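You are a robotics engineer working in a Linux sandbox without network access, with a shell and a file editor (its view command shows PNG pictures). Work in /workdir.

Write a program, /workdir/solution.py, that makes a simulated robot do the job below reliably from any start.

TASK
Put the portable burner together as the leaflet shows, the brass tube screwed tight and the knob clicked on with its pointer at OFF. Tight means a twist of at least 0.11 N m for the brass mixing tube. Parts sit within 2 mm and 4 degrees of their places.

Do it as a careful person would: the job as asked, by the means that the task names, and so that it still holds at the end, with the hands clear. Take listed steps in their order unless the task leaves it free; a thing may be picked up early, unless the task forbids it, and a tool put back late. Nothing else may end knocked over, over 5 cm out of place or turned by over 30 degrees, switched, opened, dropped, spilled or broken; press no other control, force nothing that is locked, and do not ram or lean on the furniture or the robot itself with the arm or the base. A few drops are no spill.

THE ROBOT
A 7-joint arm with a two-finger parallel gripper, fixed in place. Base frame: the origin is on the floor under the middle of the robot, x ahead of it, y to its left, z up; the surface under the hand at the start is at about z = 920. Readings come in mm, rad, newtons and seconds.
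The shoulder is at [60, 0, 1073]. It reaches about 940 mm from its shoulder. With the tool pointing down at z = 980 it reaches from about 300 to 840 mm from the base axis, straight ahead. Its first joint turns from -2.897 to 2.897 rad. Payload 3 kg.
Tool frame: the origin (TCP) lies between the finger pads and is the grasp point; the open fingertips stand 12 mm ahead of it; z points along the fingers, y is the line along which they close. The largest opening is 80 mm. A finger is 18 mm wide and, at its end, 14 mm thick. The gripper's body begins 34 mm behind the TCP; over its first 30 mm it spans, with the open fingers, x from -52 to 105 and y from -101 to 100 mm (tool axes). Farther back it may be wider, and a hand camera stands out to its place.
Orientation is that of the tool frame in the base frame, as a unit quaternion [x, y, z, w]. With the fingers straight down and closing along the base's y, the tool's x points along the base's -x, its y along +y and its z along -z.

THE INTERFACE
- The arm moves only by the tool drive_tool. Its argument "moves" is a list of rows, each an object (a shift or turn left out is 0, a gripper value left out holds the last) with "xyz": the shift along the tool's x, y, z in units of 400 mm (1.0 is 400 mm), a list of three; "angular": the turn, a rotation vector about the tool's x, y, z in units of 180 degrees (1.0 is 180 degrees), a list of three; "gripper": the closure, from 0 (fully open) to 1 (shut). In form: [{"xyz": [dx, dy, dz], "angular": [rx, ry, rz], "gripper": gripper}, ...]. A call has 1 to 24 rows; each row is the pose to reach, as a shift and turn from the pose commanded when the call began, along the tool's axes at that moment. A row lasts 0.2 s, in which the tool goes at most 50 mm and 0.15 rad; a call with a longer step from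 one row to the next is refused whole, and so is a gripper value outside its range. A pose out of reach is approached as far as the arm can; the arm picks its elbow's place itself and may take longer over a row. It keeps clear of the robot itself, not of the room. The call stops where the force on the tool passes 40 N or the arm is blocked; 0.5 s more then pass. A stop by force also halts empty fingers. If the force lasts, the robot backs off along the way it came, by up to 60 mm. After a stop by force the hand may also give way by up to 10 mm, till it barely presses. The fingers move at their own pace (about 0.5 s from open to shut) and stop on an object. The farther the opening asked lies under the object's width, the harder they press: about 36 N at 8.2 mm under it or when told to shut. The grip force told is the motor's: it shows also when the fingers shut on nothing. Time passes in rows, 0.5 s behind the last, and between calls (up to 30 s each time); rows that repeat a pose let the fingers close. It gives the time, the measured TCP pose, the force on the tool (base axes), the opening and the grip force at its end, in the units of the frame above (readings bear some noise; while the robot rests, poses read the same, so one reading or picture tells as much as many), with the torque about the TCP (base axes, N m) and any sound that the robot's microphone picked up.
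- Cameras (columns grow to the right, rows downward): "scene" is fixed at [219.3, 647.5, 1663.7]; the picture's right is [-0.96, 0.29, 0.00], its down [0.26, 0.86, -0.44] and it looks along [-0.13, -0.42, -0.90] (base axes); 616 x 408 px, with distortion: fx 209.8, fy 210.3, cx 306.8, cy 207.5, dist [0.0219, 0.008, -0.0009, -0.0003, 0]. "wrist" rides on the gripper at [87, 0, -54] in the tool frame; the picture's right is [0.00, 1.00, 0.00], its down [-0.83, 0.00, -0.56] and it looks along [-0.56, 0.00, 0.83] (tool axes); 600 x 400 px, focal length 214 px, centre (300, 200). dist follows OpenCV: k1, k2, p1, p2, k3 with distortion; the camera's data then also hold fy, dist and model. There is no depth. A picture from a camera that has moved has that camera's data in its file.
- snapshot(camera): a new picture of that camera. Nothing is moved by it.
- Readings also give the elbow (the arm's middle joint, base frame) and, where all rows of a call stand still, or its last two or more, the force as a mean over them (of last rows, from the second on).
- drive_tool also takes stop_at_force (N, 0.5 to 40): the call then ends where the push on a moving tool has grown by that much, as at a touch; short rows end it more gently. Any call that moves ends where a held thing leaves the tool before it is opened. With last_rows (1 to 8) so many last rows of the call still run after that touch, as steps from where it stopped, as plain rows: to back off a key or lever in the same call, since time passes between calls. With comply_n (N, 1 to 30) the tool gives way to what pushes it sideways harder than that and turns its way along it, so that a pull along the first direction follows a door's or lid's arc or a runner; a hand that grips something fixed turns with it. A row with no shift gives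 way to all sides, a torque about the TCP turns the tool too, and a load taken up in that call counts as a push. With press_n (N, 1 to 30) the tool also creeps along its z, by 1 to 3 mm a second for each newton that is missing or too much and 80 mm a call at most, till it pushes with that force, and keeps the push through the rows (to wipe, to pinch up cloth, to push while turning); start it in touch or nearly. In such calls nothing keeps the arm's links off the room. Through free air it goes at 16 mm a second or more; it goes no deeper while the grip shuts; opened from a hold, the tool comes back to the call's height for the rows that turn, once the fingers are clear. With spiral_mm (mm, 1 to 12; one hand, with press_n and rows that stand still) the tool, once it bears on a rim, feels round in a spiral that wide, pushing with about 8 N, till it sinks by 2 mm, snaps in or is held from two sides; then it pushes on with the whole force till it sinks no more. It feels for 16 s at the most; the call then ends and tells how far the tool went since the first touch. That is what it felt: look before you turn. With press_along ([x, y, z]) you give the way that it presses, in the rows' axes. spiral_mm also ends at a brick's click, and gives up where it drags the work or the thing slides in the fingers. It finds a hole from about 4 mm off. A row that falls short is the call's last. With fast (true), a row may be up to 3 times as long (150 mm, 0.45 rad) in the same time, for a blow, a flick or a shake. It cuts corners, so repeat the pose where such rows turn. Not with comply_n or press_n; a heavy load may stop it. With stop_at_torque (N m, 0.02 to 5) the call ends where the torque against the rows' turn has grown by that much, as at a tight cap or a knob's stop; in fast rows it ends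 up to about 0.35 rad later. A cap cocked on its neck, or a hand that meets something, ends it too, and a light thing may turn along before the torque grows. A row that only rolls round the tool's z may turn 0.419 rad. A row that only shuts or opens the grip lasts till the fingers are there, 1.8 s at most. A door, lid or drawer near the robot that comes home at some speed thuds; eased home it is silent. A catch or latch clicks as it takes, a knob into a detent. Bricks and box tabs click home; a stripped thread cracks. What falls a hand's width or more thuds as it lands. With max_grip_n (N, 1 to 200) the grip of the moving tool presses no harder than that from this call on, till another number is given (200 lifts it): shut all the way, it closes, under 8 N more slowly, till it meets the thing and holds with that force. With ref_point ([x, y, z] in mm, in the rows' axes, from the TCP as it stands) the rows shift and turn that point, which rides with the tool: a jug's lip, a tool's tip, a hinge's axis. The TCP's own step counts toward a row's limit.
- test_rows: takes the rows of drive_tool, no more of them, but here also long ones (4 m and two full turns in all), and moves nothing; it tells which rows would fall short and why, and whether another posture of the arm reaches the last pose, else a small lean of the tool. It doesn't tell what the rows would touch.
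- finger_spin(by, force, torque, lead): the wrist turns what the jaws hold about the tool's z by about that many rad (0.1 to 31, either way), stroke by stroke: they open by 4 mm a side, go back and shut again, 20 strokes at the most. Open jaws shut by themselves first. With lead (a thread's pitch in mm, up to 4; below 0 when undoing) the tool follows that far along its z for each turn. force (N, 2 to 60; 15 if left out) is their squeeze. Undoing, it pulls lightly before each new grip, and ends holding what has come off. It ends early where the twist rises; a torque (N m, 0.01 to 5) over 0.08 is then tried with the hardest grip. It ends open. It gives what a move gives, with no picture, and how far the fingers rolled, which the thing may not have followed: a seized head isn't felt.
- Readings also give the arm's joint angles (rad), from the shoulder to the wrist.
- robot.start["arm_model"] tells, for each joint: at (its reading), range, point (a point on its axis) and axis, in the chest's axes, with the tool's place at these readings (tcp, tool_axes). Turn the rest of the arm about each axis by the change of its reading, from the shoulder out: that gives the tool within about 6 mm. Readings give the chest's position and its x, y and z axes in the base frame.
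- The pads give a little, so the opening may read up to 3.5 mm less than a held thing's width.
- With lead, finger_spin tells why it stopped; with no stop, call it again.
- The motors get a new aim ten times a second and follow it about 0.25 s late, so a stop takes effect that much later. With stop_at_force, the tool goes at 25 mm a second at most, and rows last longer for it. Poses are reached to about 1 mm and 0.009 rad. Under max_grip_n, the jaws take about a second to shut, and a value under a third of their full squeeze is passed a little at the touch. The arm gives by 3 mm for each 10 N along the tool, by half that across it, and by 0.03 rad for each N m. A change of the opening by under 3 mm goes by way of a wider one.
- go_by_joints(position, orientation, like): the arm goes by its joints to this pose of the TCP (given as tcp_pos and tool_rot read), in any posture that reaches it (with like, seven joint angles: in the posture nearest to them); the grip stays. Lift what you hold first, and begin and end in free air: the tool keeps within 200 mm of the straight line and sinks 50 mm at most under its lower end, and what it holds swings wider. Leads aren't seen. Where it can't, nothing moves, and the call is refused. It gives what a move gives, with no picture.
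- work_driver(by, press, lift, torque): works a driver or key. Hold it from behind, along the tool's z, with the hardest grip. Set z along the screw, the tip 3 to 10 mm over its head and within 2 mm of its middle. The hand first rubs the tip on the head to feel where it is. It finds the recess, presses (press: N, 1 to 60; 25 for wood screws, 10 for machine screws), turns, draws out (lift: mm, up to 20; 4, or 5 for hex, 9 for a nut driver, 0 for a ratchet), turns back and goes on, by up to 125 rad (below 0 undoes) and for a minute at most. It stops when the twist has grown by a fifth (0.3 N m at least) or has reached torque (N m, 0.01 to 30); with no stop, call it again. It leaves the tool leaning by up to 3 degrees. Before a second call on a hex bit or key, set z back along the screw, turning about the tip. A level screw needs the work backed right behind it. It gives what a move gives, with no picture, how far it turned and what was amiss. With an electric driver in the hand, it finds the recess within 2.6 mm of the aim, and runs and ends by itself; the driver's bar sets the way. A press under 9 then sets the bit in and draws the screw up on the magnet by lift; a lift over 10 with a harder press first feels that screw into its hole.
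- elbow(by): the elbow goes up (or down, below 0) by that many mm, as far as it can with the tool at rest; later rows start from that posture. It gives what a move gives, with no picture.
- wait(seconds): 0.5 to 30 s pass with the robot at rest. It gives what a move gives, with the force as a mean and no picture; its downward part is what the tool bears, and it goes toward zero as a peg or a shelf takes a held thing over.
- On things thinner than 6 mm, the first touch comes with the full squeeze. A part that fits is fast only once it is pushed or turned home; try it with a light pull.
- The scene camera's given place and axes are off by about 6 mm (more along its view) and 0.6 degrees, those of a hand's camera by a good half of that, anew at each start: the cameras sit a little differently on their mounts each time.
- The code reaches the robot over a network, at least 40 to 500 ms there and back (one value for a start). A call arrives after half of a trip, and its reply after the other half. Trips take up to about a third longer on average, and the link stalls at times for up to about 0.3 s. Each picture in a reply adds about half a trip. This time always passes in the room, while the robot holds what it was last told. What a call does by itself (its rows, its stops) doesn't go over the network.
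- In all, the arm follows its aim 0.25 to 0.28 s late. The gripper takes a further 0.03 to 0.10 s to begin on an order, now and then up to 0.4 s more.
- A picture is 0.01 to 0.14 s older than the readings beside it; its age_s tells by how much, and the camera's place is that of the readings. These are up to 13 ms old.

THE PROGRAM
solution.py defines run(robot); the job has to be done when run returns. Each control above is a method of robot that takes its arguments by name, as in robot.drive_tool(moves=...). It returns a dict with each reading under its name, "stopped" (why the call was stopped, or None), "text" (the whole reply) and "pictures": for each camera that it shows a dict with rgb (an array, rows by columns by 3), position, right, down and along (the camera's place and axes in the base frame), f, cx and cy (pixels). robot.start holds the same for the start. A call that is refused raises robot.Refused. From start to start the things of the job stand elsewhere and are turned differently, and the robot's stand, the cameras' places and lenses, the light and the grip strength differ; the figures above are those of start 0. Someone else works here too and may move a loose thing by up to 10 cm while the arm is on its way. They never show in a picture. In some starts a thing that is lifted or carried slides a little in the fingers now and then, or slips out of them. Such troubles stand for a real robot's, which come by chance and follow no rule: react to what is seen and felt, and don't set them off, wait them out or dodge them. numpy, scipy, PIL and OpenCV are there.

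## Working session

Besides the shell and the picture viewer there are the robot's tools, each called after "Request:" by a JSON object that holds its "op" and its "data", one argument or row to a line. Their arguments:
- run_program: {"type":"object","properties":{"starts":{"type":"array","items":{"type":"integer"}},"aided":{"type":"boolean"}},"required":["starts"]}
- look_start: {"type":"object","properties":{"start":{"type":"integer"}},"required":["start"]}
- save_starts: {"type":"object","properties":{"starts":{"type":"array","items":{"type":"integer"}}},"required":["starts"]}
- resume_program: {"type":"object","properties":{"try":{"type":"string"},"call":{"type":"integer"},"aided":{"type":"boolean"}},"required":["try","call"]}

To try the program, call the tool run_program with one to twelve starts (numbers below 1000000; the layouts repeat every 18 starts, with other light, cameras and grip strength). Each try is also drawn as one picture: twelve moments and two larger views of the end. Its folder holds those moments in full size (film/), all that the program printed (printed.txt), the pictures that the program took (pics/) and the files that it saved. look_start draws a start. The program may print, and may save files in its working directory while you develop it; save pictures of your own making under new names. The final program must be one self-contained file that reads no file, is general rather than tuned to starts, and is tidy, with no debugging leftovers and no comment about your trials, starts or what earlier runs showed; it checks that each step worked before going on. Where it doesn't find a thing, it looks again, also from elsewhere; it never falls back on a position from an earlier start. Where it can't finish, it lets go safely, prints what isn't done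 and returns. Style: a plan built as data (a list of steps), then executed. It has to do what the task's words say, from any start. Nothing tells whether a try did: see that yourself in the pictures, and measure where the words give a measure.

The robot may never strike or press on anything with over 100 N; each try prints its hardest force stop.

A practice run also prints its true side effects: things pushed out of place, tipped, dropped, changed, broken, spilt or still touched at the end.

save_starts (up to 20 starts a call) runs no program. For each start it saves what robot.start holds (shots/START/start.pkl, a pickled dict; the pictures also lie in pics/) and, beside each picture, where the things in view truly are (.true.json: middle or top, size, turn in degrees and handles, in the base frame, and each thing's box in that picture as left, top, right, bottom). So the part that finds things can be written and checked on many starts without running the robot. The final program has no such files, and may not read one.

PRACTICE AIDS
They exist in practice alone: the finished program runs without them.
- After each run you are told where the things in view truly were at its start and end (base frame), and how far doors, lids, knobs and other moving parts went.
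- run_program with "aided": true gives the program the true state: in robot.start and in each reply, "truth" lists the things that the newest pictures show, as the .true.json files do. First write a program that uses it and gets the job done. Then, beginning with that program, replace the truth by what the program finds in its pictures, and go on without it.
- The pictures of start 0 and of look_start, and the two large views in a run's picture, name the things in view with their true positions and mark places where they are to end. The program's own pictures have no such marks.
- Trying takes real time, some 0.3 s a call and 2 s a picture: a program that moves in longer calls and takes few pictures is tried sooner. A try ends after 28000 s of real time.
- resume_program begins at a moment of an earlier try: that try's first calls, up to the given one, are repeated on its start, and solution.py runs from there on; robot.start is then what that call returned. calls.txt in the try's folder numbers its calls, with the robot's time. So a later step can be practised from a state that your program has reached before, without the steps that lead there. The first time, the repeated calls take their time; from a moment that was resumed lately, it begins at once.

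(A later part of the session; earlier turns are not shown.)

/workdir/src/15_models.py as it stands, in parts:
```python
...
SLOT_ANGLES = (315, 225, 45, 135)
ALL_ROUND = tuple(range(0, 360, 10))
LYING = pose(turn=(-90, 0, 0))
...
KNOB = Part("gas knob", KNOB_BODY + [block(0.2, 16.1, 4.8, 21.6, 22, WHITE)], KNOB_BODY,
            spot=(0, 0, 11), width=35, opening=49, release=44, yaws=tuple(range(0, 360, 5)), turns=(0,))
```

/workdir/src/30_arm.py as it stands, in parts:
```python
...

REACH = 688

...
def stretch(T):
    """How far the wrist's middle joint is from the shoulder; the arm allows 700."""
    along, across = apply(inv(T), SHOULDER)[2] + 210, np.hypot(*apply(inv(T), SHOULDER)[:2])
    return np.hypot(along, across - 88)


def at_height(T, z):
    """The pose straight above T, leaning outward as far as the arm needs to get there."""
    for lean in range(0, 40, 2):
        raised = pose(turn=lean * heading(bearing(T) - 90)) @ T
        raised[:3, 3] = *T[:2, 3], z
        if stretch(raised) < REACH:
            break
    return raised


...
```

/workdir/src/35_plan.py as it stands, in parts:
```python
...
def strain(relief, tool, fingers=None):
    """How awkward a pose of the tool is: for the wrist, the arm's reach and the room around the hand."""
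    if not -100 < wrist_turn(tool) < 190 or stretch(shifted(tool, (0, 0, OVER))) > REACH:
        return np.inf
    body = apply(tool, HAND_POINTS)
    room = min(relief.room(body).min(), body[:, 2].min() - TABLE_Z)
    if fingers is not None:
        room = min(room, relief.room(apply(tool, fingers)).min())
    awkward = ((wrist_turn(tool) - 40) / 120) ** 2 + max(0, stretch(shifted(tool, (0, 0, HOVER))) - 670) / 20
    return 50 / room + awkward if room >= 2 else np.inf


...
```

Request:
{"op": "run_program", "data": {
  "starts": [1]
}}

```text
start 1: the program ran to its end; ended at 57 s after 31 calls; force stops 0; side effects: none; picture: runs/015_start1/film.png
truly, at the start (base frame, mm): portable burner case middle [438.0, 34.0, 957.0], turned -92.0 degrees; drip ring middle [419.0, 264.0, 928.0], turned -80.0 degrees; large burner crown middle [428.0, 441.0, 932.0], turned 70.0 degrees; cap ring middle [431.0, 574.0, 927.0], turned 6.0 degrees; small burner crown middle [446.0, -144.0, 934.0], turned 121.0 degrees; small burner cap middle [351.0, -272.0, 927.0], turned -118.0 degrees; wok support finger middle [511.0, -173.0, 974.0], turned 90.0 degrees; wok support finger middle [565.0, -173.0, 974.0], turned 90.0 degrees; wok support finger middle [511.0, -284.0, 974.0], turned -90.0 degrees; wok support finger middle [565.0, -284.0, 974.0], turned -90.0 degrees; brass mixing tube middle [361.0, -135.0, 934.0], turned 93.0 degrees; gas knob middle [451.0, -230.0, 931.0], turned -62.0 degrees; finger rest middle [538.0, -229.0, 932.0], turned -90.0 degrees; portable burner leaflet middle [779.0, -136.0, 1053.0], turned -103.0 degrees
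truly, at the end (base frame, mm): portable burner case middle [438.0, 34.0, 957.0], turned -92.0 degrees; drip ring middle [419.0, 264.0, 928.0], turned -80.0 degrees; large burner crown middle [428.0, 441.0, 932.0], turned 70.0 degrees; cap ring middle [431.0, 574.0, 927.0], turned 6.0 degrees; small burner crown middle [446.0, -144.0, 934.0], turned 121.0 degrees; small burner cap middle [351.0, -272.0, 927.0], turned -118.0 degrees; wok support finger middle [511.0, -173.0, 974.0], turned 90.0 degrees; wok support finger middle [565.0, -173.0, 974.0], turned 90.0 degrees; wok support finger middle [511.0, -284.0, 974.0], turned -90.0 degrees; wok support finger middle [565.0, -284.0, 974.0], turned -90.0 degrees; brass mixing tube middle [361.0, -135.0, 934.0], turned 93.0 degrees; gas knob middle [451.0, -230.0, 931.0], turned -62.0 degrees; finger rest middle [538.0, -229.0, 932.0], turned -90.0 degrees; portable burner leaflet middle [779.0, -136.0, 1053.0], turned -103.0 degrees
         t=13.0 p=[ 699.8   -0.4 1280.1] e=[-0.15 -0.3   0.08] F=[-0.3, 0.6, 0.0] M=[0.04, 0.01, -0.01] gap=79.8 g=0.0 q3=0.295 
test every row is in reach
710 700 699 0.0 [-0.19, 0.421, 0.291, 0.96, -0.12, 1.775, 0.054]
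go         t=14.4 p=[ 709.5   -0.9 1279.9] e=[-0.38 -0.68 -0.07] F=[0.1, -0.3, -0.1] M=[0.02, 0.02, -0.01] gap=79.8 g=0.2 q3=0.291 
test every row is in reach
720 708 708 0.0 [-0.168, 0.489, 0.288, 0.852, -0.138, 1.815, 0.056]
go         t=15.9 p=[ 719.8    0.1 1280.3] e=[-0.15  0.08  0.22] F=[1.0, -0.2, -0.3] M=[-0.03, 0.01, -0.01] gap=79.8 g=0.1 q3=0.288 
180 [0.531, -0.846, -0.398, 2.541, -0.298, 1.412, -2.834] [-83.2, -121.0, 1336.9]
turn       t=25.9 p=[ 380.3    0.1 1149.9] e=[ 0.23  0.08 -0.07] F=[-0.1, 0.2, 1.0] M=[-0.02, -0.01, -0.01] gap=79.8 g=0.1 q3=-0.398 
  elbow [0.169, -0.778, -0.129, 2.553, -0.094, 1.365, -3.046] [-99.9, -38.7, 1353.4]
elbow      t=27.4 p=[ 379.6    0.2 1150. ] e=[-0.47  0.18  0.03] F=[0.8, 0.0, -0.5] M=[-0.01, 0.04, 0.0] gap=79.8 g=0.1 q3=-0.129 out of reach, approached as far as the arm can: row 1
-95 [-0.595, -0.869, 0.445, 2.538, 0.335, 1.429, 1.309] [-79.8, 139.1, 1332.3]
turn       t=36.5 p=[ 379.7   -0.1 1149.9] e=[-0.23 -0.07 -0.08] F=[-0.2, 0.2, 0.6] M=[0.01, 0.01, -0.01] gap=79.8 g=0.0 q3=0.445 
  elbow [-0.368, -0.806, 0.281, 2.546, 0.204, 1.384, 1.447] [-91.9, 82.6, 1348.8]
elbow      t=37.9 p=[ 380.2    0.2 1149.8] e=[ 0.27  0.23 -0.18] F=[1.1, 0.8, 0.3] M=[-0.02, 0.03, -0.05] gap=79.8 g=0.1 q3=0.281 out of reach, approached as far as the arm can: row 1
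185 [0.89, -1.007, -0.625, 2.519, -0.517, 1.534, -2.688] [-46.8, -207.6, 1297.4]
turn       t=47.1 p=[ 379.5   -0.3 1150. ] e=[-0.38 -0.22  0.  ] F=[-0.3, -0.1, -0.2] M=[0.01, 0.01, 0.03] gap=79.8 g=0.0 q3=-0.625 
  elbow [0.271, -0.792, -0.208, 2.552, -0.148, 1.372, -3.077] [-101.2, -62.5, 1351.4]
elbow      t=48.9 p=[ 379.5   -0.3 1149.8] e=[-0.38 -0.22 -0.2 ] F=[-0.1, 0.2, 0.4] M=[-0.04, 0.02, 0.02] gap=79.8 g=0.1 q3=-0.208 out of reach, approached as far as the arm can: row 1
0 [-0.56, -0.855, 0.419, 2.539, 0.318, 1.421, -0.326] [-83.1, 127.9, 1336.9]
turn       t=55.7 p=[ 380.1    0.2 1149.6] e=[ 0.07  0.15 -0.3 ] F=[0.2, -0.4, -0.3] M=[-0.03, 0.03, 0.0] gap=79.8 g=0.0 q3=0.419 
  elbow [-0.274, -0.789, 0.211, 2.55, 0.152, 1.372, -0.155] [-94.7, 63.0, 1354.2]
elbow      t=57.1 p=[ 380.2    0.  1149.7] e=[ 0.17 -0.05 -0.2 ] F=[0.2, -0.9, -0.8] M=[0.0, 0.0, -0.02] gap=79.8 g=0.1 q3=0.211 out of reach, approached as far as the arm can: row 1
```

```bash
cd /workdir && head -1 runs/015_start1/printed.txt && python3 - <<'E'
p='src/30_arm.py'; s=open(p).read()
s=s.replace("REACH = 688","REACH = 706").replace("the arm allows 700","the arm allows a little more than REACH").replace("if stretch(raised) < REACH:","if stretch(raised) < REACH - 10:")
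open(p,'w').write(s)
p='src/35_plan.py'; s=open(p).read()
s=s.replace("- 670) / 20","- 675) / 8")
open(p,'w').write(s)
p='src/15_models.py'; s=open(p).read()
s=s.replace("range(0, 360, 10)","range(0, 360, 5)").replace("yaws=tuple(range(0, 360, 5))","yaws=ALL_ROUND")
open(p,'w').write(s)
E
OMP_NUM_THREADS=1 timeout 570 python3 dev/t_plan.py > /tmp/o.txt; head -11 /tmp/o.txt; echo; awk '/NONE/ || substr($0,29,5)+0>9' /tmp/o.txt
```

```text
dict_keys(['stopped', 'text', 'taken', 'pictures'])
18 brass mixing tube   cost  5.0 lean  0 pick 20/58/20 w  39 s556 place 20/99 w  42 s439 wall 138 t=2
18 drip ring           cost  5.6 lean  0 pick 20/52/20 w  42 s392 place 16/99 w  41 s387 wall 734 t=5
18 large burner crown  cost  5.0 lean  0 pick 20/60/20 w  39 s517 place 20/99 w  40 s462 wall 904 t=8
18 cap ring            cost  5.0 lean  0 pick 20/53/20 w  42 s649 place 20/99 w  40 s466 wall 1085 t=11
18 small burner crown  cost  5.2 lean  0 pick 20/65/20 w -19 s496 place 20/99 w  42 s447 wall 91 t=14
18 small burner cap    cost  5.1 lean  0 pick 20/52/20 w  77 s404 place 20/99 w  42 s450 wall 249 t=17
18 wok support finger  cost  7.5 lean  0 pick 20/99/12 w -64 s568 place 20/99 w  68 s412 wall 263 t=20
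18 wok support finger  cost  6.1 lean  0 pick 20/99/20 w 114 s616 place 20/99 w 140 s382 wall 264 t=23
18 wok support finger  cost  7.6 lean  0 pick 20/99/12 w -53 s645 place 20/99 w -28 s534 wall 107 t=25
18 wok support finger  cost  6.6 lean 10 pick 20/99/20 w -56 s666 place 20/99 w  49 s484 wall 108 t=26
18 gas knob            cost  6.2 lean  5 pick 20/53/20 w -27 s477 place 16/99 w  16 s312 wall 161 t=29

19 small burner crown  cost 10.8 lean  0 pick  6/65/ 8 w  44 s336 place 20/99 w  39 s352 wall 284 t=16
21 gas knob            cost 14.0 lean 25 pick 12/18/20 w -15 s512 place 16/78 w -20 s245 wall 74 t=30
22 small burner crown  cost  9.5 lean  5 pick 12/64/20 w 174 s680 place 20/99 w  40 s570 wall 380 t=12
22 small burner cap    cost  9.5 lean  5 pick  8/48/ 8 w -42 s598 place 20/99 w  40 s541 wall 61 t=14
22 gas knob            cost 28.5 lean  5 pick 20/53/20 w -53 s534 place  2/99 w  84 s432 wall 83 t=27
23 wok support finger  cost 12.6 lean 15 pick 16/95/20 w -71 s697 place 20/99 w  39 s530 wall 128 t=20
23 gas knob            cost 16.4 lean  5 pick 20/53/ 4 w 117 s591 place 16/99 w   0 s360 wall 197 t=21
25 brass mixing tube   cost 17.2 lean 25 pick  6/19/ 8 w  72 s340 place 20/81 w  17 s323 wall 291 t=1
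27 small burner cap    cost 28.9 lean  0 pick  2/52/16 w   4 s680 place 20/99 w  42 s488 wall 189 t=17
30 brass mixing tube   cost  9.3 lean  0 pick  8/58/20 w 129 s486 place 20/99 w  40 s489 wall 297 t=3
30 wok support finger  cost  9.1 lean 10 pick 20/99/20 w -61 s686 place 20/99 w  39 s541 wall 124 t=34
32 small burner cap    cost  9.5 lean  5 pick  8/48/20 w 125 s352 place 20/99 w  40 s351 wall 304 t=18
34 small burner cap    cost  9.1 lean 15 pick 12/31/20 w  94 s412 place 20/99 w  40 s332 wall 279 t=17
35 gas knob            cost 29.6 lean  5 pick 20/56/16 w -34 s569 place  2/99 w -68 s306 wall 98 t=26
```

```bash
cd /workdir; wc -l src/*.py dev/*.py; cat src/00_head.py src/05_paint.py src/10_solids.py
```

```text
   73 src/00_head.py
   29 src/05_paint.py
  120 src/10_solids.py
  112 src/15_models.py
  144 src/20_vision.py
   86 src/22_search.py
   31 src/25_relief.py
   81 src/27_scene.py
  103 src/30_arm.py
   67 src/35_plan.py
   49 dev/ba.py
   61 dev/base.py
   57 dev/dbg.py
   15 dev/e1.py
   30 dev/e10.py
   15 dev/e11.py
   14 dev/e12.py
   27 dev/e2.py
   21 dev/e3.py
   37 dev/e4.py
   23 dev/e5.py
    9 dev/e6.py
    7 dev/e7.py
   41 dev/e8.py
    7 dev/e9.py
   93 dev/lib.py
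   34 dev/meas.py
   19 dev/mont.py
   21 dev/ortho.py
   16 dev/t_find.py
   26 dev/t_plan.py
 1468 total
"""Puts the portable burner together as its leaflet shows.

Every part is found by fitting its outline to the hand camera's pictures, is
measured again in the fingers, set down by feel and checked in its place.
Lengths are in mm, angles in degrees, poses are 4 x 4 matrices.
"""
from copy import copy
from dataclasses import dataclass

import cv2
import numpy as np
from scipy import ndimage
from scipy.optimize import least_squares
from scipy.spatial.transform import Rotation


# ---------------------------------------------------------------- poses

def pose(xyz=(0, 0, 0), turn=(0, 0, 0)):
    """A shift and a rotation vector in degrees, as a matrix."""
    T = np.eye(4)
    T[:3, :3] = Rotation.from_rotvec(np.radians(turn)).as_matrix()
    T[:3, 3] = xyz
    return T


def flat(x, y, z, yaw=0.0):
    return pose((x, y, z), (0, 0, yaw))


def inv(T):
    return np.linalg.inv(T)


def apply(T, points):
    return np.asarray(points, float) @ T[:3, :3].T + T[:3, 3]


def turn_of(T):
    return np.degrees(Rotation.from_matrix(T[:3, :3]).as_rotvec())


def yaw_of(T):
    return np.degrees(np.arctan2(T[1, 0], T[0, 0]))


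def tilt_of(T):
    return np.degrees(np.arccos(np.clip(T[2, 2], -1, 1)))


def wrap(angle):
    return (angle + 180) % 360 - 180


def unit(v):
    v = np.asarray(v, float)
    return v / np.maximum(np.linalg.norm(v, axis=-1, keepdims=True), 1e-9)


def heading(angle):
    a = np.radians(angle)
    return np.stack([np.cos(a), np.sin(a), 0 * a], -1)


def shifted(T, by):
    return pose(by) @ T


def apart(A, B):
    """The level distance between two poses."""
    return np.linalg.norm(A[:2, 3] - B[:2, 3])


# ---------------------------------------------------------------- paints

COUNTER, IRON, BRASS, BORE, STEEL, RIM, SHADE, WOOD, WHITE, RED, BLUE, HIDDEN = range(12)

GREY, YELLOWNESS, REDNESS = (0.33, 0.34, 0.33), (0.25, 0.15, -1.0), (0.6, -0.6, -0.4)

# A paint's least and greatest lightness and warmth, as logarithms of the ratio to the counter around it.
TINTS = {COUNTER: (-0.7, 0.5, -0.2, 0.25), IRON: (-9, 0.1, -9, -0.06), BRASS: (-9, 9, 0.3, 9),
         RIM: (0.1, 9, -9, 0), SHADE: (-9, 9, -9, -0.03), WHITE: (0.1, 9, -9, 0)}


def contrast_table():
    """For two paints: the mix of red, green and blue that is higher on the first than on the second."""
    table = np.zeros((HIDDEN + 1, HIDDEN + 1, 3))
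    pairs = [(p, IRON, GREY) for p in (STEEL, RIM, WHITE)]
    pairs += [(BRASS, p, YELLOWNESS) for p in (COUNTER, STEEL, RIM, SHADE, BLUE, WHITE)]
    pairs += [(BRASS, p, (0.8, 0.3, -0.5)) for p in (IRON, BORE)]
    pairs += [(COUNTER, IRON, (1.2, 0.3, -0.8)), (WOOD, IRON, (0.7, 0.3, 0)), (WOOD, COUNTER, (0.8, 0.2, -1.0)),
              (RIM, SHADE, GREY), (RIM, COUNTER, (-0.3, 0.2, 0.8)), (RED, STEEL, REDNESS),
              (WHITE, COUNTER, GREY), (WHITE, BLUE, (0.7, 0.3, 0)), (BLUE, COUNTER, (-0.8, 0, 0.7)),
              (BLUE, IRON, (-0.3, 0.2, 0.8))]
    for high, low, mix in pairs:
        table[high, low], table[low, high] = mix, np.negative(mix)
    return table


CONTRAST = contrast_table()


# ---------------------------------------------------------------- shapes

class Spun:
    """A closed (radius, height) outline spun about z; a paint for each of its sides."""

    def __init__(self, outline, paint, at=np.eye(4)):
        self.a = np.array(outline, float)
        self.b = np.roll(self.a, -1, 0)
        self.paints = np.broadcast_to(paint, len(self.a))
        self.at = at

    def hit(self, eye, rays):
        """How far each ray goes till it meets the solid, and the paint there."""
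        far = np.full((len(self.a), len(rays)), np.inf)
        for k, ((r0, z0), (r1, z1)) in enumerate(zip(self.a, self.b)):
            if z0 == z1:
                t = (z0 - eye[2]) / rays[:, 2]
                r = np.linalg.norm(eye[:2] + t[:, None] * rays[:, :2], axis=1)
                far[k] = np.where(((r - r0) * (r - r1) <= 0) & (t > 0), t, np.inf)
            elif r0 or r1:
                slope = (r1 - r0) / (z1 - z0)
                r, dr = r0 + slope * (eye[2] - z0), slope * rays[:, 2]
                a = (rays[:, :2] ** 2).sum(1) - dr ** 2
                b = rays[:, :2] @ eye[:2] - r * dr
                root = np.sqrt(b * b - a * (eye[:2] @ eye[:2] - r * r))
                for t in ((-b - root) / a, (-b + root) / a):
                    z = eye[2] + t * rays[:, 2]
                    far[k] = np.where(((z - z0) * (z - z1) <= 0) & (t > 0) & (t < far[k]), t, far[k])
        return far.min(0), self.paints[far.argmin(0)]

    def edges(self, eye, spacing):
        """Points and directions along its rims and along its sides as the eye sees them."""
        points, along = [], []
        for (r0, z0), (r1, z1) in zip(self.a, self.b):
            if r0 > 0:
                angles = np.linspace(0, 360, int(np.clip(2 * np.pi * r0 / spacing, 16, 120)), endpoint=False)
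                points.append(r0 * heading(angles) + (0, 0, z0))
                along.append(heading(angles + 90))
            if r0 == r1 and 0 < r0 < np.hypot(*eye[:2]) and z1 - z0 > 2:
                heights = np.arange(z0 + 1, z1 - 0.5, spacing)
                for side in (-1, 1):
                    angle = np.arctan2(eye[1], eye[0]) + side * np.arccos(r0 / np.hypot(*eye[:2]))
                    points.append(r0 * heading(np.degrees(angle)) + np.outer(heights, (0, 0, 1)))
                    along.append(np.tile((0.0, 0, 1), (len(heights), 1)))
        return np.concatenate(points), np.concatenate(along)


class Plate:
    """A closed (x, z) outline, drawn out along y to the given thickness."""

    def __init__(self, outline, thick, paint, at=np.eye(4)):
        self.a = np.array(outline, float)
        self.b = np.roll(self.a, -1, 0)
        self.half, self.paint, self.at = thick / 2, paint, at

    def hit(self, eye, rays):
        far = np.full(len(rays), np.inf)
        t_face = (np.copysign(self.half, eye[1]) - eye[1]) / rays[:, 1]
        x, z = eye[0] + t_face * rays[:, 0], eye[2] + t_face * rays[:, 2]
        on_face = np.zeros(len(rays), bool)
        for (x0, z0), (x1, z1) in zip(self.a, self.b):
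            on_face ^= ((z0 > z) != (z1 > z)) & (x < x0 + (z - z0) * (x1 - x0) / (z1 - z0))
            cross = rays[:, 0] * (z1 - z0) - rays[:, 2] * (x1 - x0)
            t = ((x0 - eye[0]) * (z1 - z0) - (z0 - eye[2]) * (x1 - x0)) / cross
            s = ((x0 - eye[0]) * rays[:, 2] - (z0 - eye[2]) * rays[:, 0]) / cross
            met = (s >= 0) & (s <= 1) & (t > 0) & (t < far) & (abs(eye[1] + t * rays[:, 1]) <= self.half)
            far = np.where(met, t, far)
        far = np.where(on_face & (t_face > 0) & (t_face < far), t_face, far)
        return far, np.full(len(rays), self.paint)

    def edges(self, eye, spacing):
        lines = []
        for (x0, z0), (x1, z1) in zip(self.a, self.b):
            h = self.half
            lines += [((x0, y, z0), (x1, y, z1)) for y in (-h, h)] + [((x0, -h, z0), (x0, h, z0))]
        points, along = [np.zeros((0, 3))], [np.zeros((0, 3))]
        for start, end in np.array(lines):
            length = np.linalg.norm(end - start)
            if length > 2.5:
                n = int(np.clip(length / spacing, 1, 30))
                share = 0.5 + (np.arange(n) + 0.5 - n / 2) / n * (length - 2) / length
                points.append(start + np.outer(share, end - start))
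                along.append(np.tile(unit(end - start), (n, 1)))
        return np.concatenate(points), np.concatenate(along)


def block(x0, x1, thick, z0, z1, paint, at=np.eye(4)):
    return Plate([(x0, z0), (x1, z0), (x1, z1), (x0, z1)], thick, paint, at)


def disc(radius, z0, z1, paint, at=np.eye(4)):
    return Spun([(0, z0), (radius, z0), (radius, z1), (0, z1)], paint, at)


def moved(shape, T):
    solids = [copy(solid) for solid in shape]
    for solid in solids:
        solid.at = T @ solid.at
    return solids


def rim_points(shape, spacing):
    """Points along all edges of a shape."""
    return np.concatenate([apply(solid.at, solid.edges(np.zeros(3), spacing)[0]) for solid in shape])


def cast(eye, rays, bodies):
    """For each ray: the distance to the first thing met, its paint and its index in bodies."""
    far = np.full(len(rays), np.inf)
    paint, owner = np.full(len(rays), COUNTER), np.full(len(rays), -1)
    with np.errstate(all="ignore"):
        for k, (shape, T) in enumerate(bodies):
            for solid in shape:
                back = inv(T @ solid.at)
                t, p = solid.hit(apply(back, eye), rays @ back[:3, :3].T)
                nearer = t < far
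                far[nearer], paint[nearer], owner[nearer] = t[nearer], p[nearer], k
    return far, paint, owner
```

```bash
cd /workdir; cat src/15_models.py src/20_vision.py
```

```text
# ---------------------------------------------------------------- the hand

CAMERA_ON_TOOL = pose((86.45, 0, -53.8), (0, -34.2, 0)) @ pose(turn=(0, 0, 90))
POINT_DOWN = pose(turn=(0, 180, 0))
SHOULDER = np.array([60.0, 0, 1073])
FINGERTIP = 12.0


def gripper_shape(gap):
    """What the hand hides in its own camera's pictures, with a little to spare."""
    finger = [(-1, 13), (15.5, 13), (17, -6), (28, -22), (28, -36), (12, -36), (10, -20), (-1, -7)]
    finger = np.add(finger, (gap / 2, 0))
    return [Plate(finger, 22, HIDDEN, flat(0, 0, 0, side)) for side in (90, -90)] + [
        block(-30, 24, 220, -100, -31, HIDDEN)]


def box_points(xs, ys, zs, spacing=6):
    """A lattice of points on the faces of a box."""
    axes = [np.linspace(low, high, int((high - low) / spacing) + 2) for low, high in (xs, ys, zs)]
    points = np.stack(np.meshgrid(*axes), -1).reshape(-1, 3)
    return points[((points == points.min(0)) | (points == points.max(0))).any(1)]


def finger_points(gap):
    one = np.concatenate([box_points((-9, 9), (gap / 2, gap / 2 + thick), zs)
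                          for thick, zs in ((14, (-6, 12)), (20, (-14, -6)), (26, (-34, -14)))])
    return np.concatenate([one, one * (1, -1, 1)])


HAND_POINTS = np.concatenate([
    box_points((-18, 18), (-101, 101), (-52, -34), 8),    # body
    box_points((-22, 22), (-101, 101), (-75, -52), 12),
    box_points((-31, 31), (-101, 101), (-105, -75), 20),
    box_points((-52, -22), (-16, 16), (-80, -44), 8),     # box on its back
    box_points((22, 75), (-8, 8), (-90, -62), 8),         # camera's arm
    box_points((69, 109), (-14, 14), (-75, -48), 8),      # camera
    box_points((80, 100), (-14, 14), (-48, -38), 8),
    rim_points([disc(46, -270, -100, HIDDEN)], 12)])      # wrist


# ---------------------------------------------------------------- the things

TABLE_Z = 920.0
CASE_Z = TABLE_Z + 58
SLOT_ANGLES = (315, 225, 45, 135)
ALL_ROUND = tuple(range(0, 360, 5))
LYING = pose(turn=(-90, 0, 0))


@dataclass(eq=False)
class Kind:
    """A kind of thing: its shape and, if only some of that is to be searched for, that pattern."""
    name: str
    shape: list
    pattern: list = None


@dataclass(eq=False)
class Part(Kind):
    """A kind of thing that gets picked up. Its frame lies in its foot."""
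    spot: tuple = None        # where the middle between the fingertips goes
    width: float = 0          # between the pads
    opening: float = 0        # of the fingers as they come down
    release: float = 0        # of the fingers as they let go
    yaws: tuple = (0, 180)    # that the hand may have against the part
    turns: tuple = ALL_ROUND  # that leave the part the same


# The case's frame lies in the foot of the jet, with y pointing from the valve stem to the jet.
SLOTS = [block(84.8, 119.3, 16.6, 0.4, 13.3, IRON, flat(0, 0, 0, angle)) for angle in SLOT_ANGLES]
JET = [Spun([(31, 0), (39, 0), (39, 12), (31, 12)], STEEL), disc(3.4, 0, 13, BRASS)]
HOUSING = [block(-118, 118, 258, TABLE_Z - CASE_Z, 0, STEEL, flat(0, -19, 0))]
OFF_MARK = (0, -90.3, 1)
CASE = Kind("case", SLOTS + JET + HOUSING + [
    Plate([(0, -96.1), (4.5, -87.4), (-4.5, -87.4)], 0.2, RED, flat(0, 0, 0.9) @ LYING),
    Plate(8.6 * heading(np.arange(30, 390, 60))[:, :2], 3.6, BRASS, flat(0, 0, 2.3) @ LYING)], SLOTS + HOUSING)

REST_SLOTS = [flat(78 * sx, 27 * sy, 12, 90 - 90 * sx) for sx in (-1, 1) for sy in (-1, 1)]
REST_BOARD = [block(-100, 100, 89, 0, 12, WOOD)]
REST = Kind("finger rest", REST_BOARD + [block(-21, 21, 23, 0, 13, WOOD, T) for T in REST_SLOTS], REST_BOARD)

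LEAFLET = Kind("leaflet", [Plate([(0, 0), (0, 3), (127, 266), (188, 0)], 420, WHITE, flat(0, 0, 0, 90))])
WALL = Kind("wall", [block(0, 400, 3000, -200, 900, BLUE)],
            [block(0, 40, 400, 0, 0.5, BLUE), block(12, 80, 440, 0, 1, HIDDEN)])
HOB = Kind("hob", [block(-600, 300, 185, 0, 58, HIDDEN, flat(0, 107, 0)),
                   block(-600, 300, 400, 0, 230, HIDDEN, flat(0, 400, 0))],
           [block(-200, 200, 40, 0, 4, IRON, flat(0, 20, 0)), block(-220, 220, 80, 0, 5, HIDDEN, flat(0, 52, 0))])

TUBE = Part("brass mixing tube", [Spun([(4, 0), (11, 0), (11, 26.5), (9.5, 28), (4, 28)], [BRASS] * 4 + [BORE])],
            spot=(0, 0, 12), width=21.4, opening=38, release=32, yaws=(0,))
DRIP_RING = Part("drip ring", [Spun([(41.8, 0), (75.8, 0), (75.8, 15.8), (72.5, 15.8), (72.5, 3), (44, 3), (44, 7.3),
                                     (41.8, 7.3)], IRON)],
                 spot=(0, 74.2, 5.8), width=2, opening=16, release=9)
LARGE_CROWN = Part("large burner crown", [Spun([(28.3, 0), (30.5, 0), (30.5, 6), (48, 6), (48, 24), (43.5, 24), (43.5, 13),
                                                (33.2, 13), (33.2, 24), (28.3, 24)],
                                               [SHADE] * 4 + [RIM] + [SHADE] * 3 + [RIM, SHADE])],
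                   spot=(0, 37.4, 14), width=20.4, opening=36, release=23.8)
CAP_RING = Part("cap ring", [Spun([(28.7, 6.5), (36, 6.5), (36, 0), (41, 0), (41, 6.5), (48.9, 6.5), (48.9, 12.3),
                                   (47, 14), (28.7, 14)], IRON)],
                spot=(0, 38, 7), width=21.2, opening=36, release=24.6)
SMALL_CROWN = Part("small burner crown", [disc(17, 0, 28, BRASS)],
                   spot=(0, 0, 19), width=33.6, opening=48, release=42, yaws=(0,))
SMALL_CAP = Part("small burner cap", [Spun([(0, 0), (11, 0), (11, 7), (18.9, 7), (18.9, 13.4), (17.4, 15), (0, 15)], IRON)],
                 spot=(0, 0, 6), width=36.7, opening=51, release=45, yaws=(0,))
WOK_FINGER = Part("wok support finger", [Plate([(-12.8, 0), (12.8, 0), (12.8, 82.5), (11.3, 83.8), (2.4, 83.8), (-57, 64.4),
                                                (-57, 58.3), (-10.5, 58.3), (-7.6, 55.3), (-12.8, 13)], 7.7, IRON)],
                  spot=(-2, 0, 58), width=8, opening=22, release=20, turns=(0,))
KNOB_BODY = [Spun([(0, 0), (17.8, 0), (17.8, 20.2), (16.3, 21.7), (0, 21.7)], IRON)]
KNOB = Part("gas knob", KNOB_BODY + [block(0.2, 16.1, 4.8, 21.6, 22, WHITE)], KNOB_BODY,
            spot=(0, 0, 11), width=35, opening=49, release=44, yaws=ALL_ROUND, turns=(0,))


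# ---------------------------------------------------------------- fitting outlines to pictures

class View:
    """One picture of the hand's camera, with the tool's pose and opening."""

    def __init__(self, picture, mount, gap):
        self.rgb = np.asarray(picture["rgb"], np.float32)
        left, _, right = np.linalg.svd(np.stack([picture[k] for k in ("right", "down", "along")], 1))
        self.given = pose(picture["position"])
        self.given[:3, :3] = left @ right
        self.camera = self.given @ mount
        self.focal = picture["f"]
        self.centre = np.array([picture["cx"], picture["cy"]]) - 0.5
        self.tool = self.given @ inv(CAMERA_ON_TOOL)
        self.own = [(gripper_shape(gap), self.tool)]

    @property
    def eye(self):
        return self.camera[:3, 3]

    def pixels(self, points, camera=None):
        q = apply(inv(self.camera if camera is None else camera), points)
        return q[..., :2] / np.maximum(q[..., 2:], 1.0) * self.focal + self.centre

    def rays(self, pixels):
        return unit(np.c_[(pixels - self.centre) / self.focal, np.ones(len(pixels))]) @ self.camera[:3, :3].T

    def slopes(self, blur):
        """The colours' change along columns and rows, as a share of the brightness there."""
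        soft = cv2.GaussianBlur(self.rgb, (0, 0), blur)
        return np.stack(np.gradient(soft, axis=(1, 0)), 2) / (20 + soft.mean(2))[..., None, None]

    def within(self, pixels, margin=3):
        return ((pixels > margin) & (pixels < np.array(self.rgb.shape[1::-1]) - 1 - margin)).all(-1)

    def colours(self, pixels, image=None):
        image = self.rgb if image is None else image
        at = np.clip(pixels, -9, 9999).reshape(-1, 2).astype(np.float32)
        count = len(at)
        at = np.resize(at, (count // 1024 + 1, 1024, 2))
        found = cv2.remap(image, at, None, cv2.INTER_LINEAR, borderMode=cv2.BORDER_REPLICATE)
        return found.reshape(-1, *image.shape[2:])[:count].reshape(pixels.shape[:-1] + image.shape[2:])


class Outline:
    """Those edges of a body that show in a view as a change of paint."""

    def __init__(self, view, shape, T, others=(), spacing=2.0, whole=False):
        self.view = view
        points, along = [], []
        for solid in shape:
            p, a = solid.edges(apply(inv(T @ solid.at), view.eye), spacing)
            points.append(apply(solid.at, p))
            along.append(a @ solid.at[:3, :3].T)
        points, along = np.concatenate(points), np.concatenate(along)
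        sight = apply(T, points) - view.eye
        depth = np.linalg.norm(sight, axis=1)
        across = unit(np.cross(sight, along @ T[:3, :3].T)) * (depth / view.focal)[:, None]
        bodies = [(shape, T)] + ([] if whole else list(others) + view.own)
        clear = 1.0 if whole else 2.2
        rays = unit(np.concatenate([sight + k * across for k in (0.15, -0.15, clear, -clear)]))
        far, paint, owner = (a.reshape(4, -1) for a in cast(view.eye, rays, bodies))
        first = far[:2].argmin(0), np.arange(len(points))
        mix = CONTRAST[paint[0], paint[1]]
        keep = (owner[first] == 0) & (abs(far[first] - depth) < 4) & mix.any(1)
        keep &= (paint[0] == paint[2]) & (paint[1] == paint[3]) & (whole | view.within(view.pixels(sight + view.eye), 5))
        self.points, self.along, self.mix = points[keep], along[keep], mix[keep]
        self.across = across[keep] @ T[:3, :3]

    def normals(self, T, camera=None):
        """The way across each edge in the picture, towards the side that its mix makes higher."""
        at, along, side = (self.view.pixels(apply(T, self.points + step), camera)
                           for step in (0, 0.1 * self.along, self.across))
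        normal = unit(along - at)[:, ::-1] * (1, -1)
        return normal * np.sign(((side - at) * normal).sum(1))[:, None]

    def search(self, T, reach, camera=None):
        """Looks across each edge for its step in colour, up to reach pixels away."""
        at = self.view.pixels(apply(T, self.points), camera)
        self.normal = self.normals(T, camera)
        along = self.normal[:, ::-1] * (1, -1)
        steps = np.arange(-reach - 2, reach + 2.1, 0.5)
        line = at[:, None] + steps[:, None] * self.normal[:, None]
        colour = sum(self.view.colours(line + k * along[:, None]) for k in (-1, 0, 1)) / 3
        rise = 2 * ndimage.gaussian_filter1d((colour * self.mix[:, None]).sum(2), 1.2, order=1, mode="nearest")
        peak = (rise >= np.roll(rise, 1, 1)) & (rise >= np.roll(rise, -1, 1)) & (abs(steps) <= reach)
        best = np.clip((peak * rise * np.exp(-0.5 * (steps / reach) ** 2)).argmax(1), 1, len(steps) - 2)
        rows = np.arange(len(at))
        before, top, after = (rise[rows, best + k] for k in (-1, 0, 1))
        self.strength = np.where(peak[rows, best], top, 0) / (20 + colour[rows, best].mean(1))
        offset = steps[best] + 0.25 * np.clip((before - after) / np.minimum(before - 2 * top + after, -1e-6), -2, 2)
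        self.found = at + offset[:, None] * self.normal
        self.weight = np.clip((self.strength - 0.015) / 0.08, 0, 1)

    def misses(self, T, camera=None):
        return ((self.view.pixels(apply(T, self.points), camera) - self.found) * self.normal).sum(1)


@dataclass
class Fit:
    pose: np.ndarray
    share: float      # of the edge points, the share that lies on a step in colour
    count: int        # how many edge points showed
    mount: np.ndarray


def fit(views, shape, T, slack, others=(), reaches=(8, 4, 2, 2), mount_slack=None):
    """Fits a body's pose to the views.

    slack is how far each of its three shifts and turns may be off, along its own axes (0: it is known).
    With mount_slack, the camera's seat on the hand is fitted as well.
    """
    slack = np.concatenate([slack, np.zeros(6) if mount_slack is None else mount_slack])
    free = slack > 0

    def unpack(x):
        full = np.zeros(12)
        full[free] = x * slack[free]
        return T @ pose(full[:3], full[3:6]), pose(full[6:9], full[9:])

    def misses(x):
        body, mount = unpack(x)
        return np.concatenate([o.misses(body, o.view.camera @ mount) for o in outlines])

    x, outlines = np.zeros(free.sum()), []
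    for k, reach in enumerate(reaches):
        body, mount = unpack(x)
        if k % 2 == 0:
            outlines = [o for o in (Outline(v, shape, body, others) for v in views) if len(o.points)]
            if not outlines:
                return Fit(T, 0.0, 0, np.eye(4))
        for o in outlines:
            o.search(body, reach, o.view.camera @ mount)
        weight = np.concatenate([o.weight for o in outlines])
        for scale in (reach / 2, reach / 3, reach / 4, reach / 5):
            r = misses(x)
            J = np.stack([misses(x + 0.01 * e) - r for e in np.eye(len(x))], 1) / 0.01
            w = weight / (1 + (r / scale) ** 2) ** 2
            x = x - np.linalg.solve(J.T @ (J * w[:, None]) + np.eye(len(x)), J.T @ (w * r) + x)
    body, mount = unpack(x)
    good = (abs(misses(x)) < 0.9) & (weight > 0.15)
    return Fit(body, good.mean(), len(good), mount)
```

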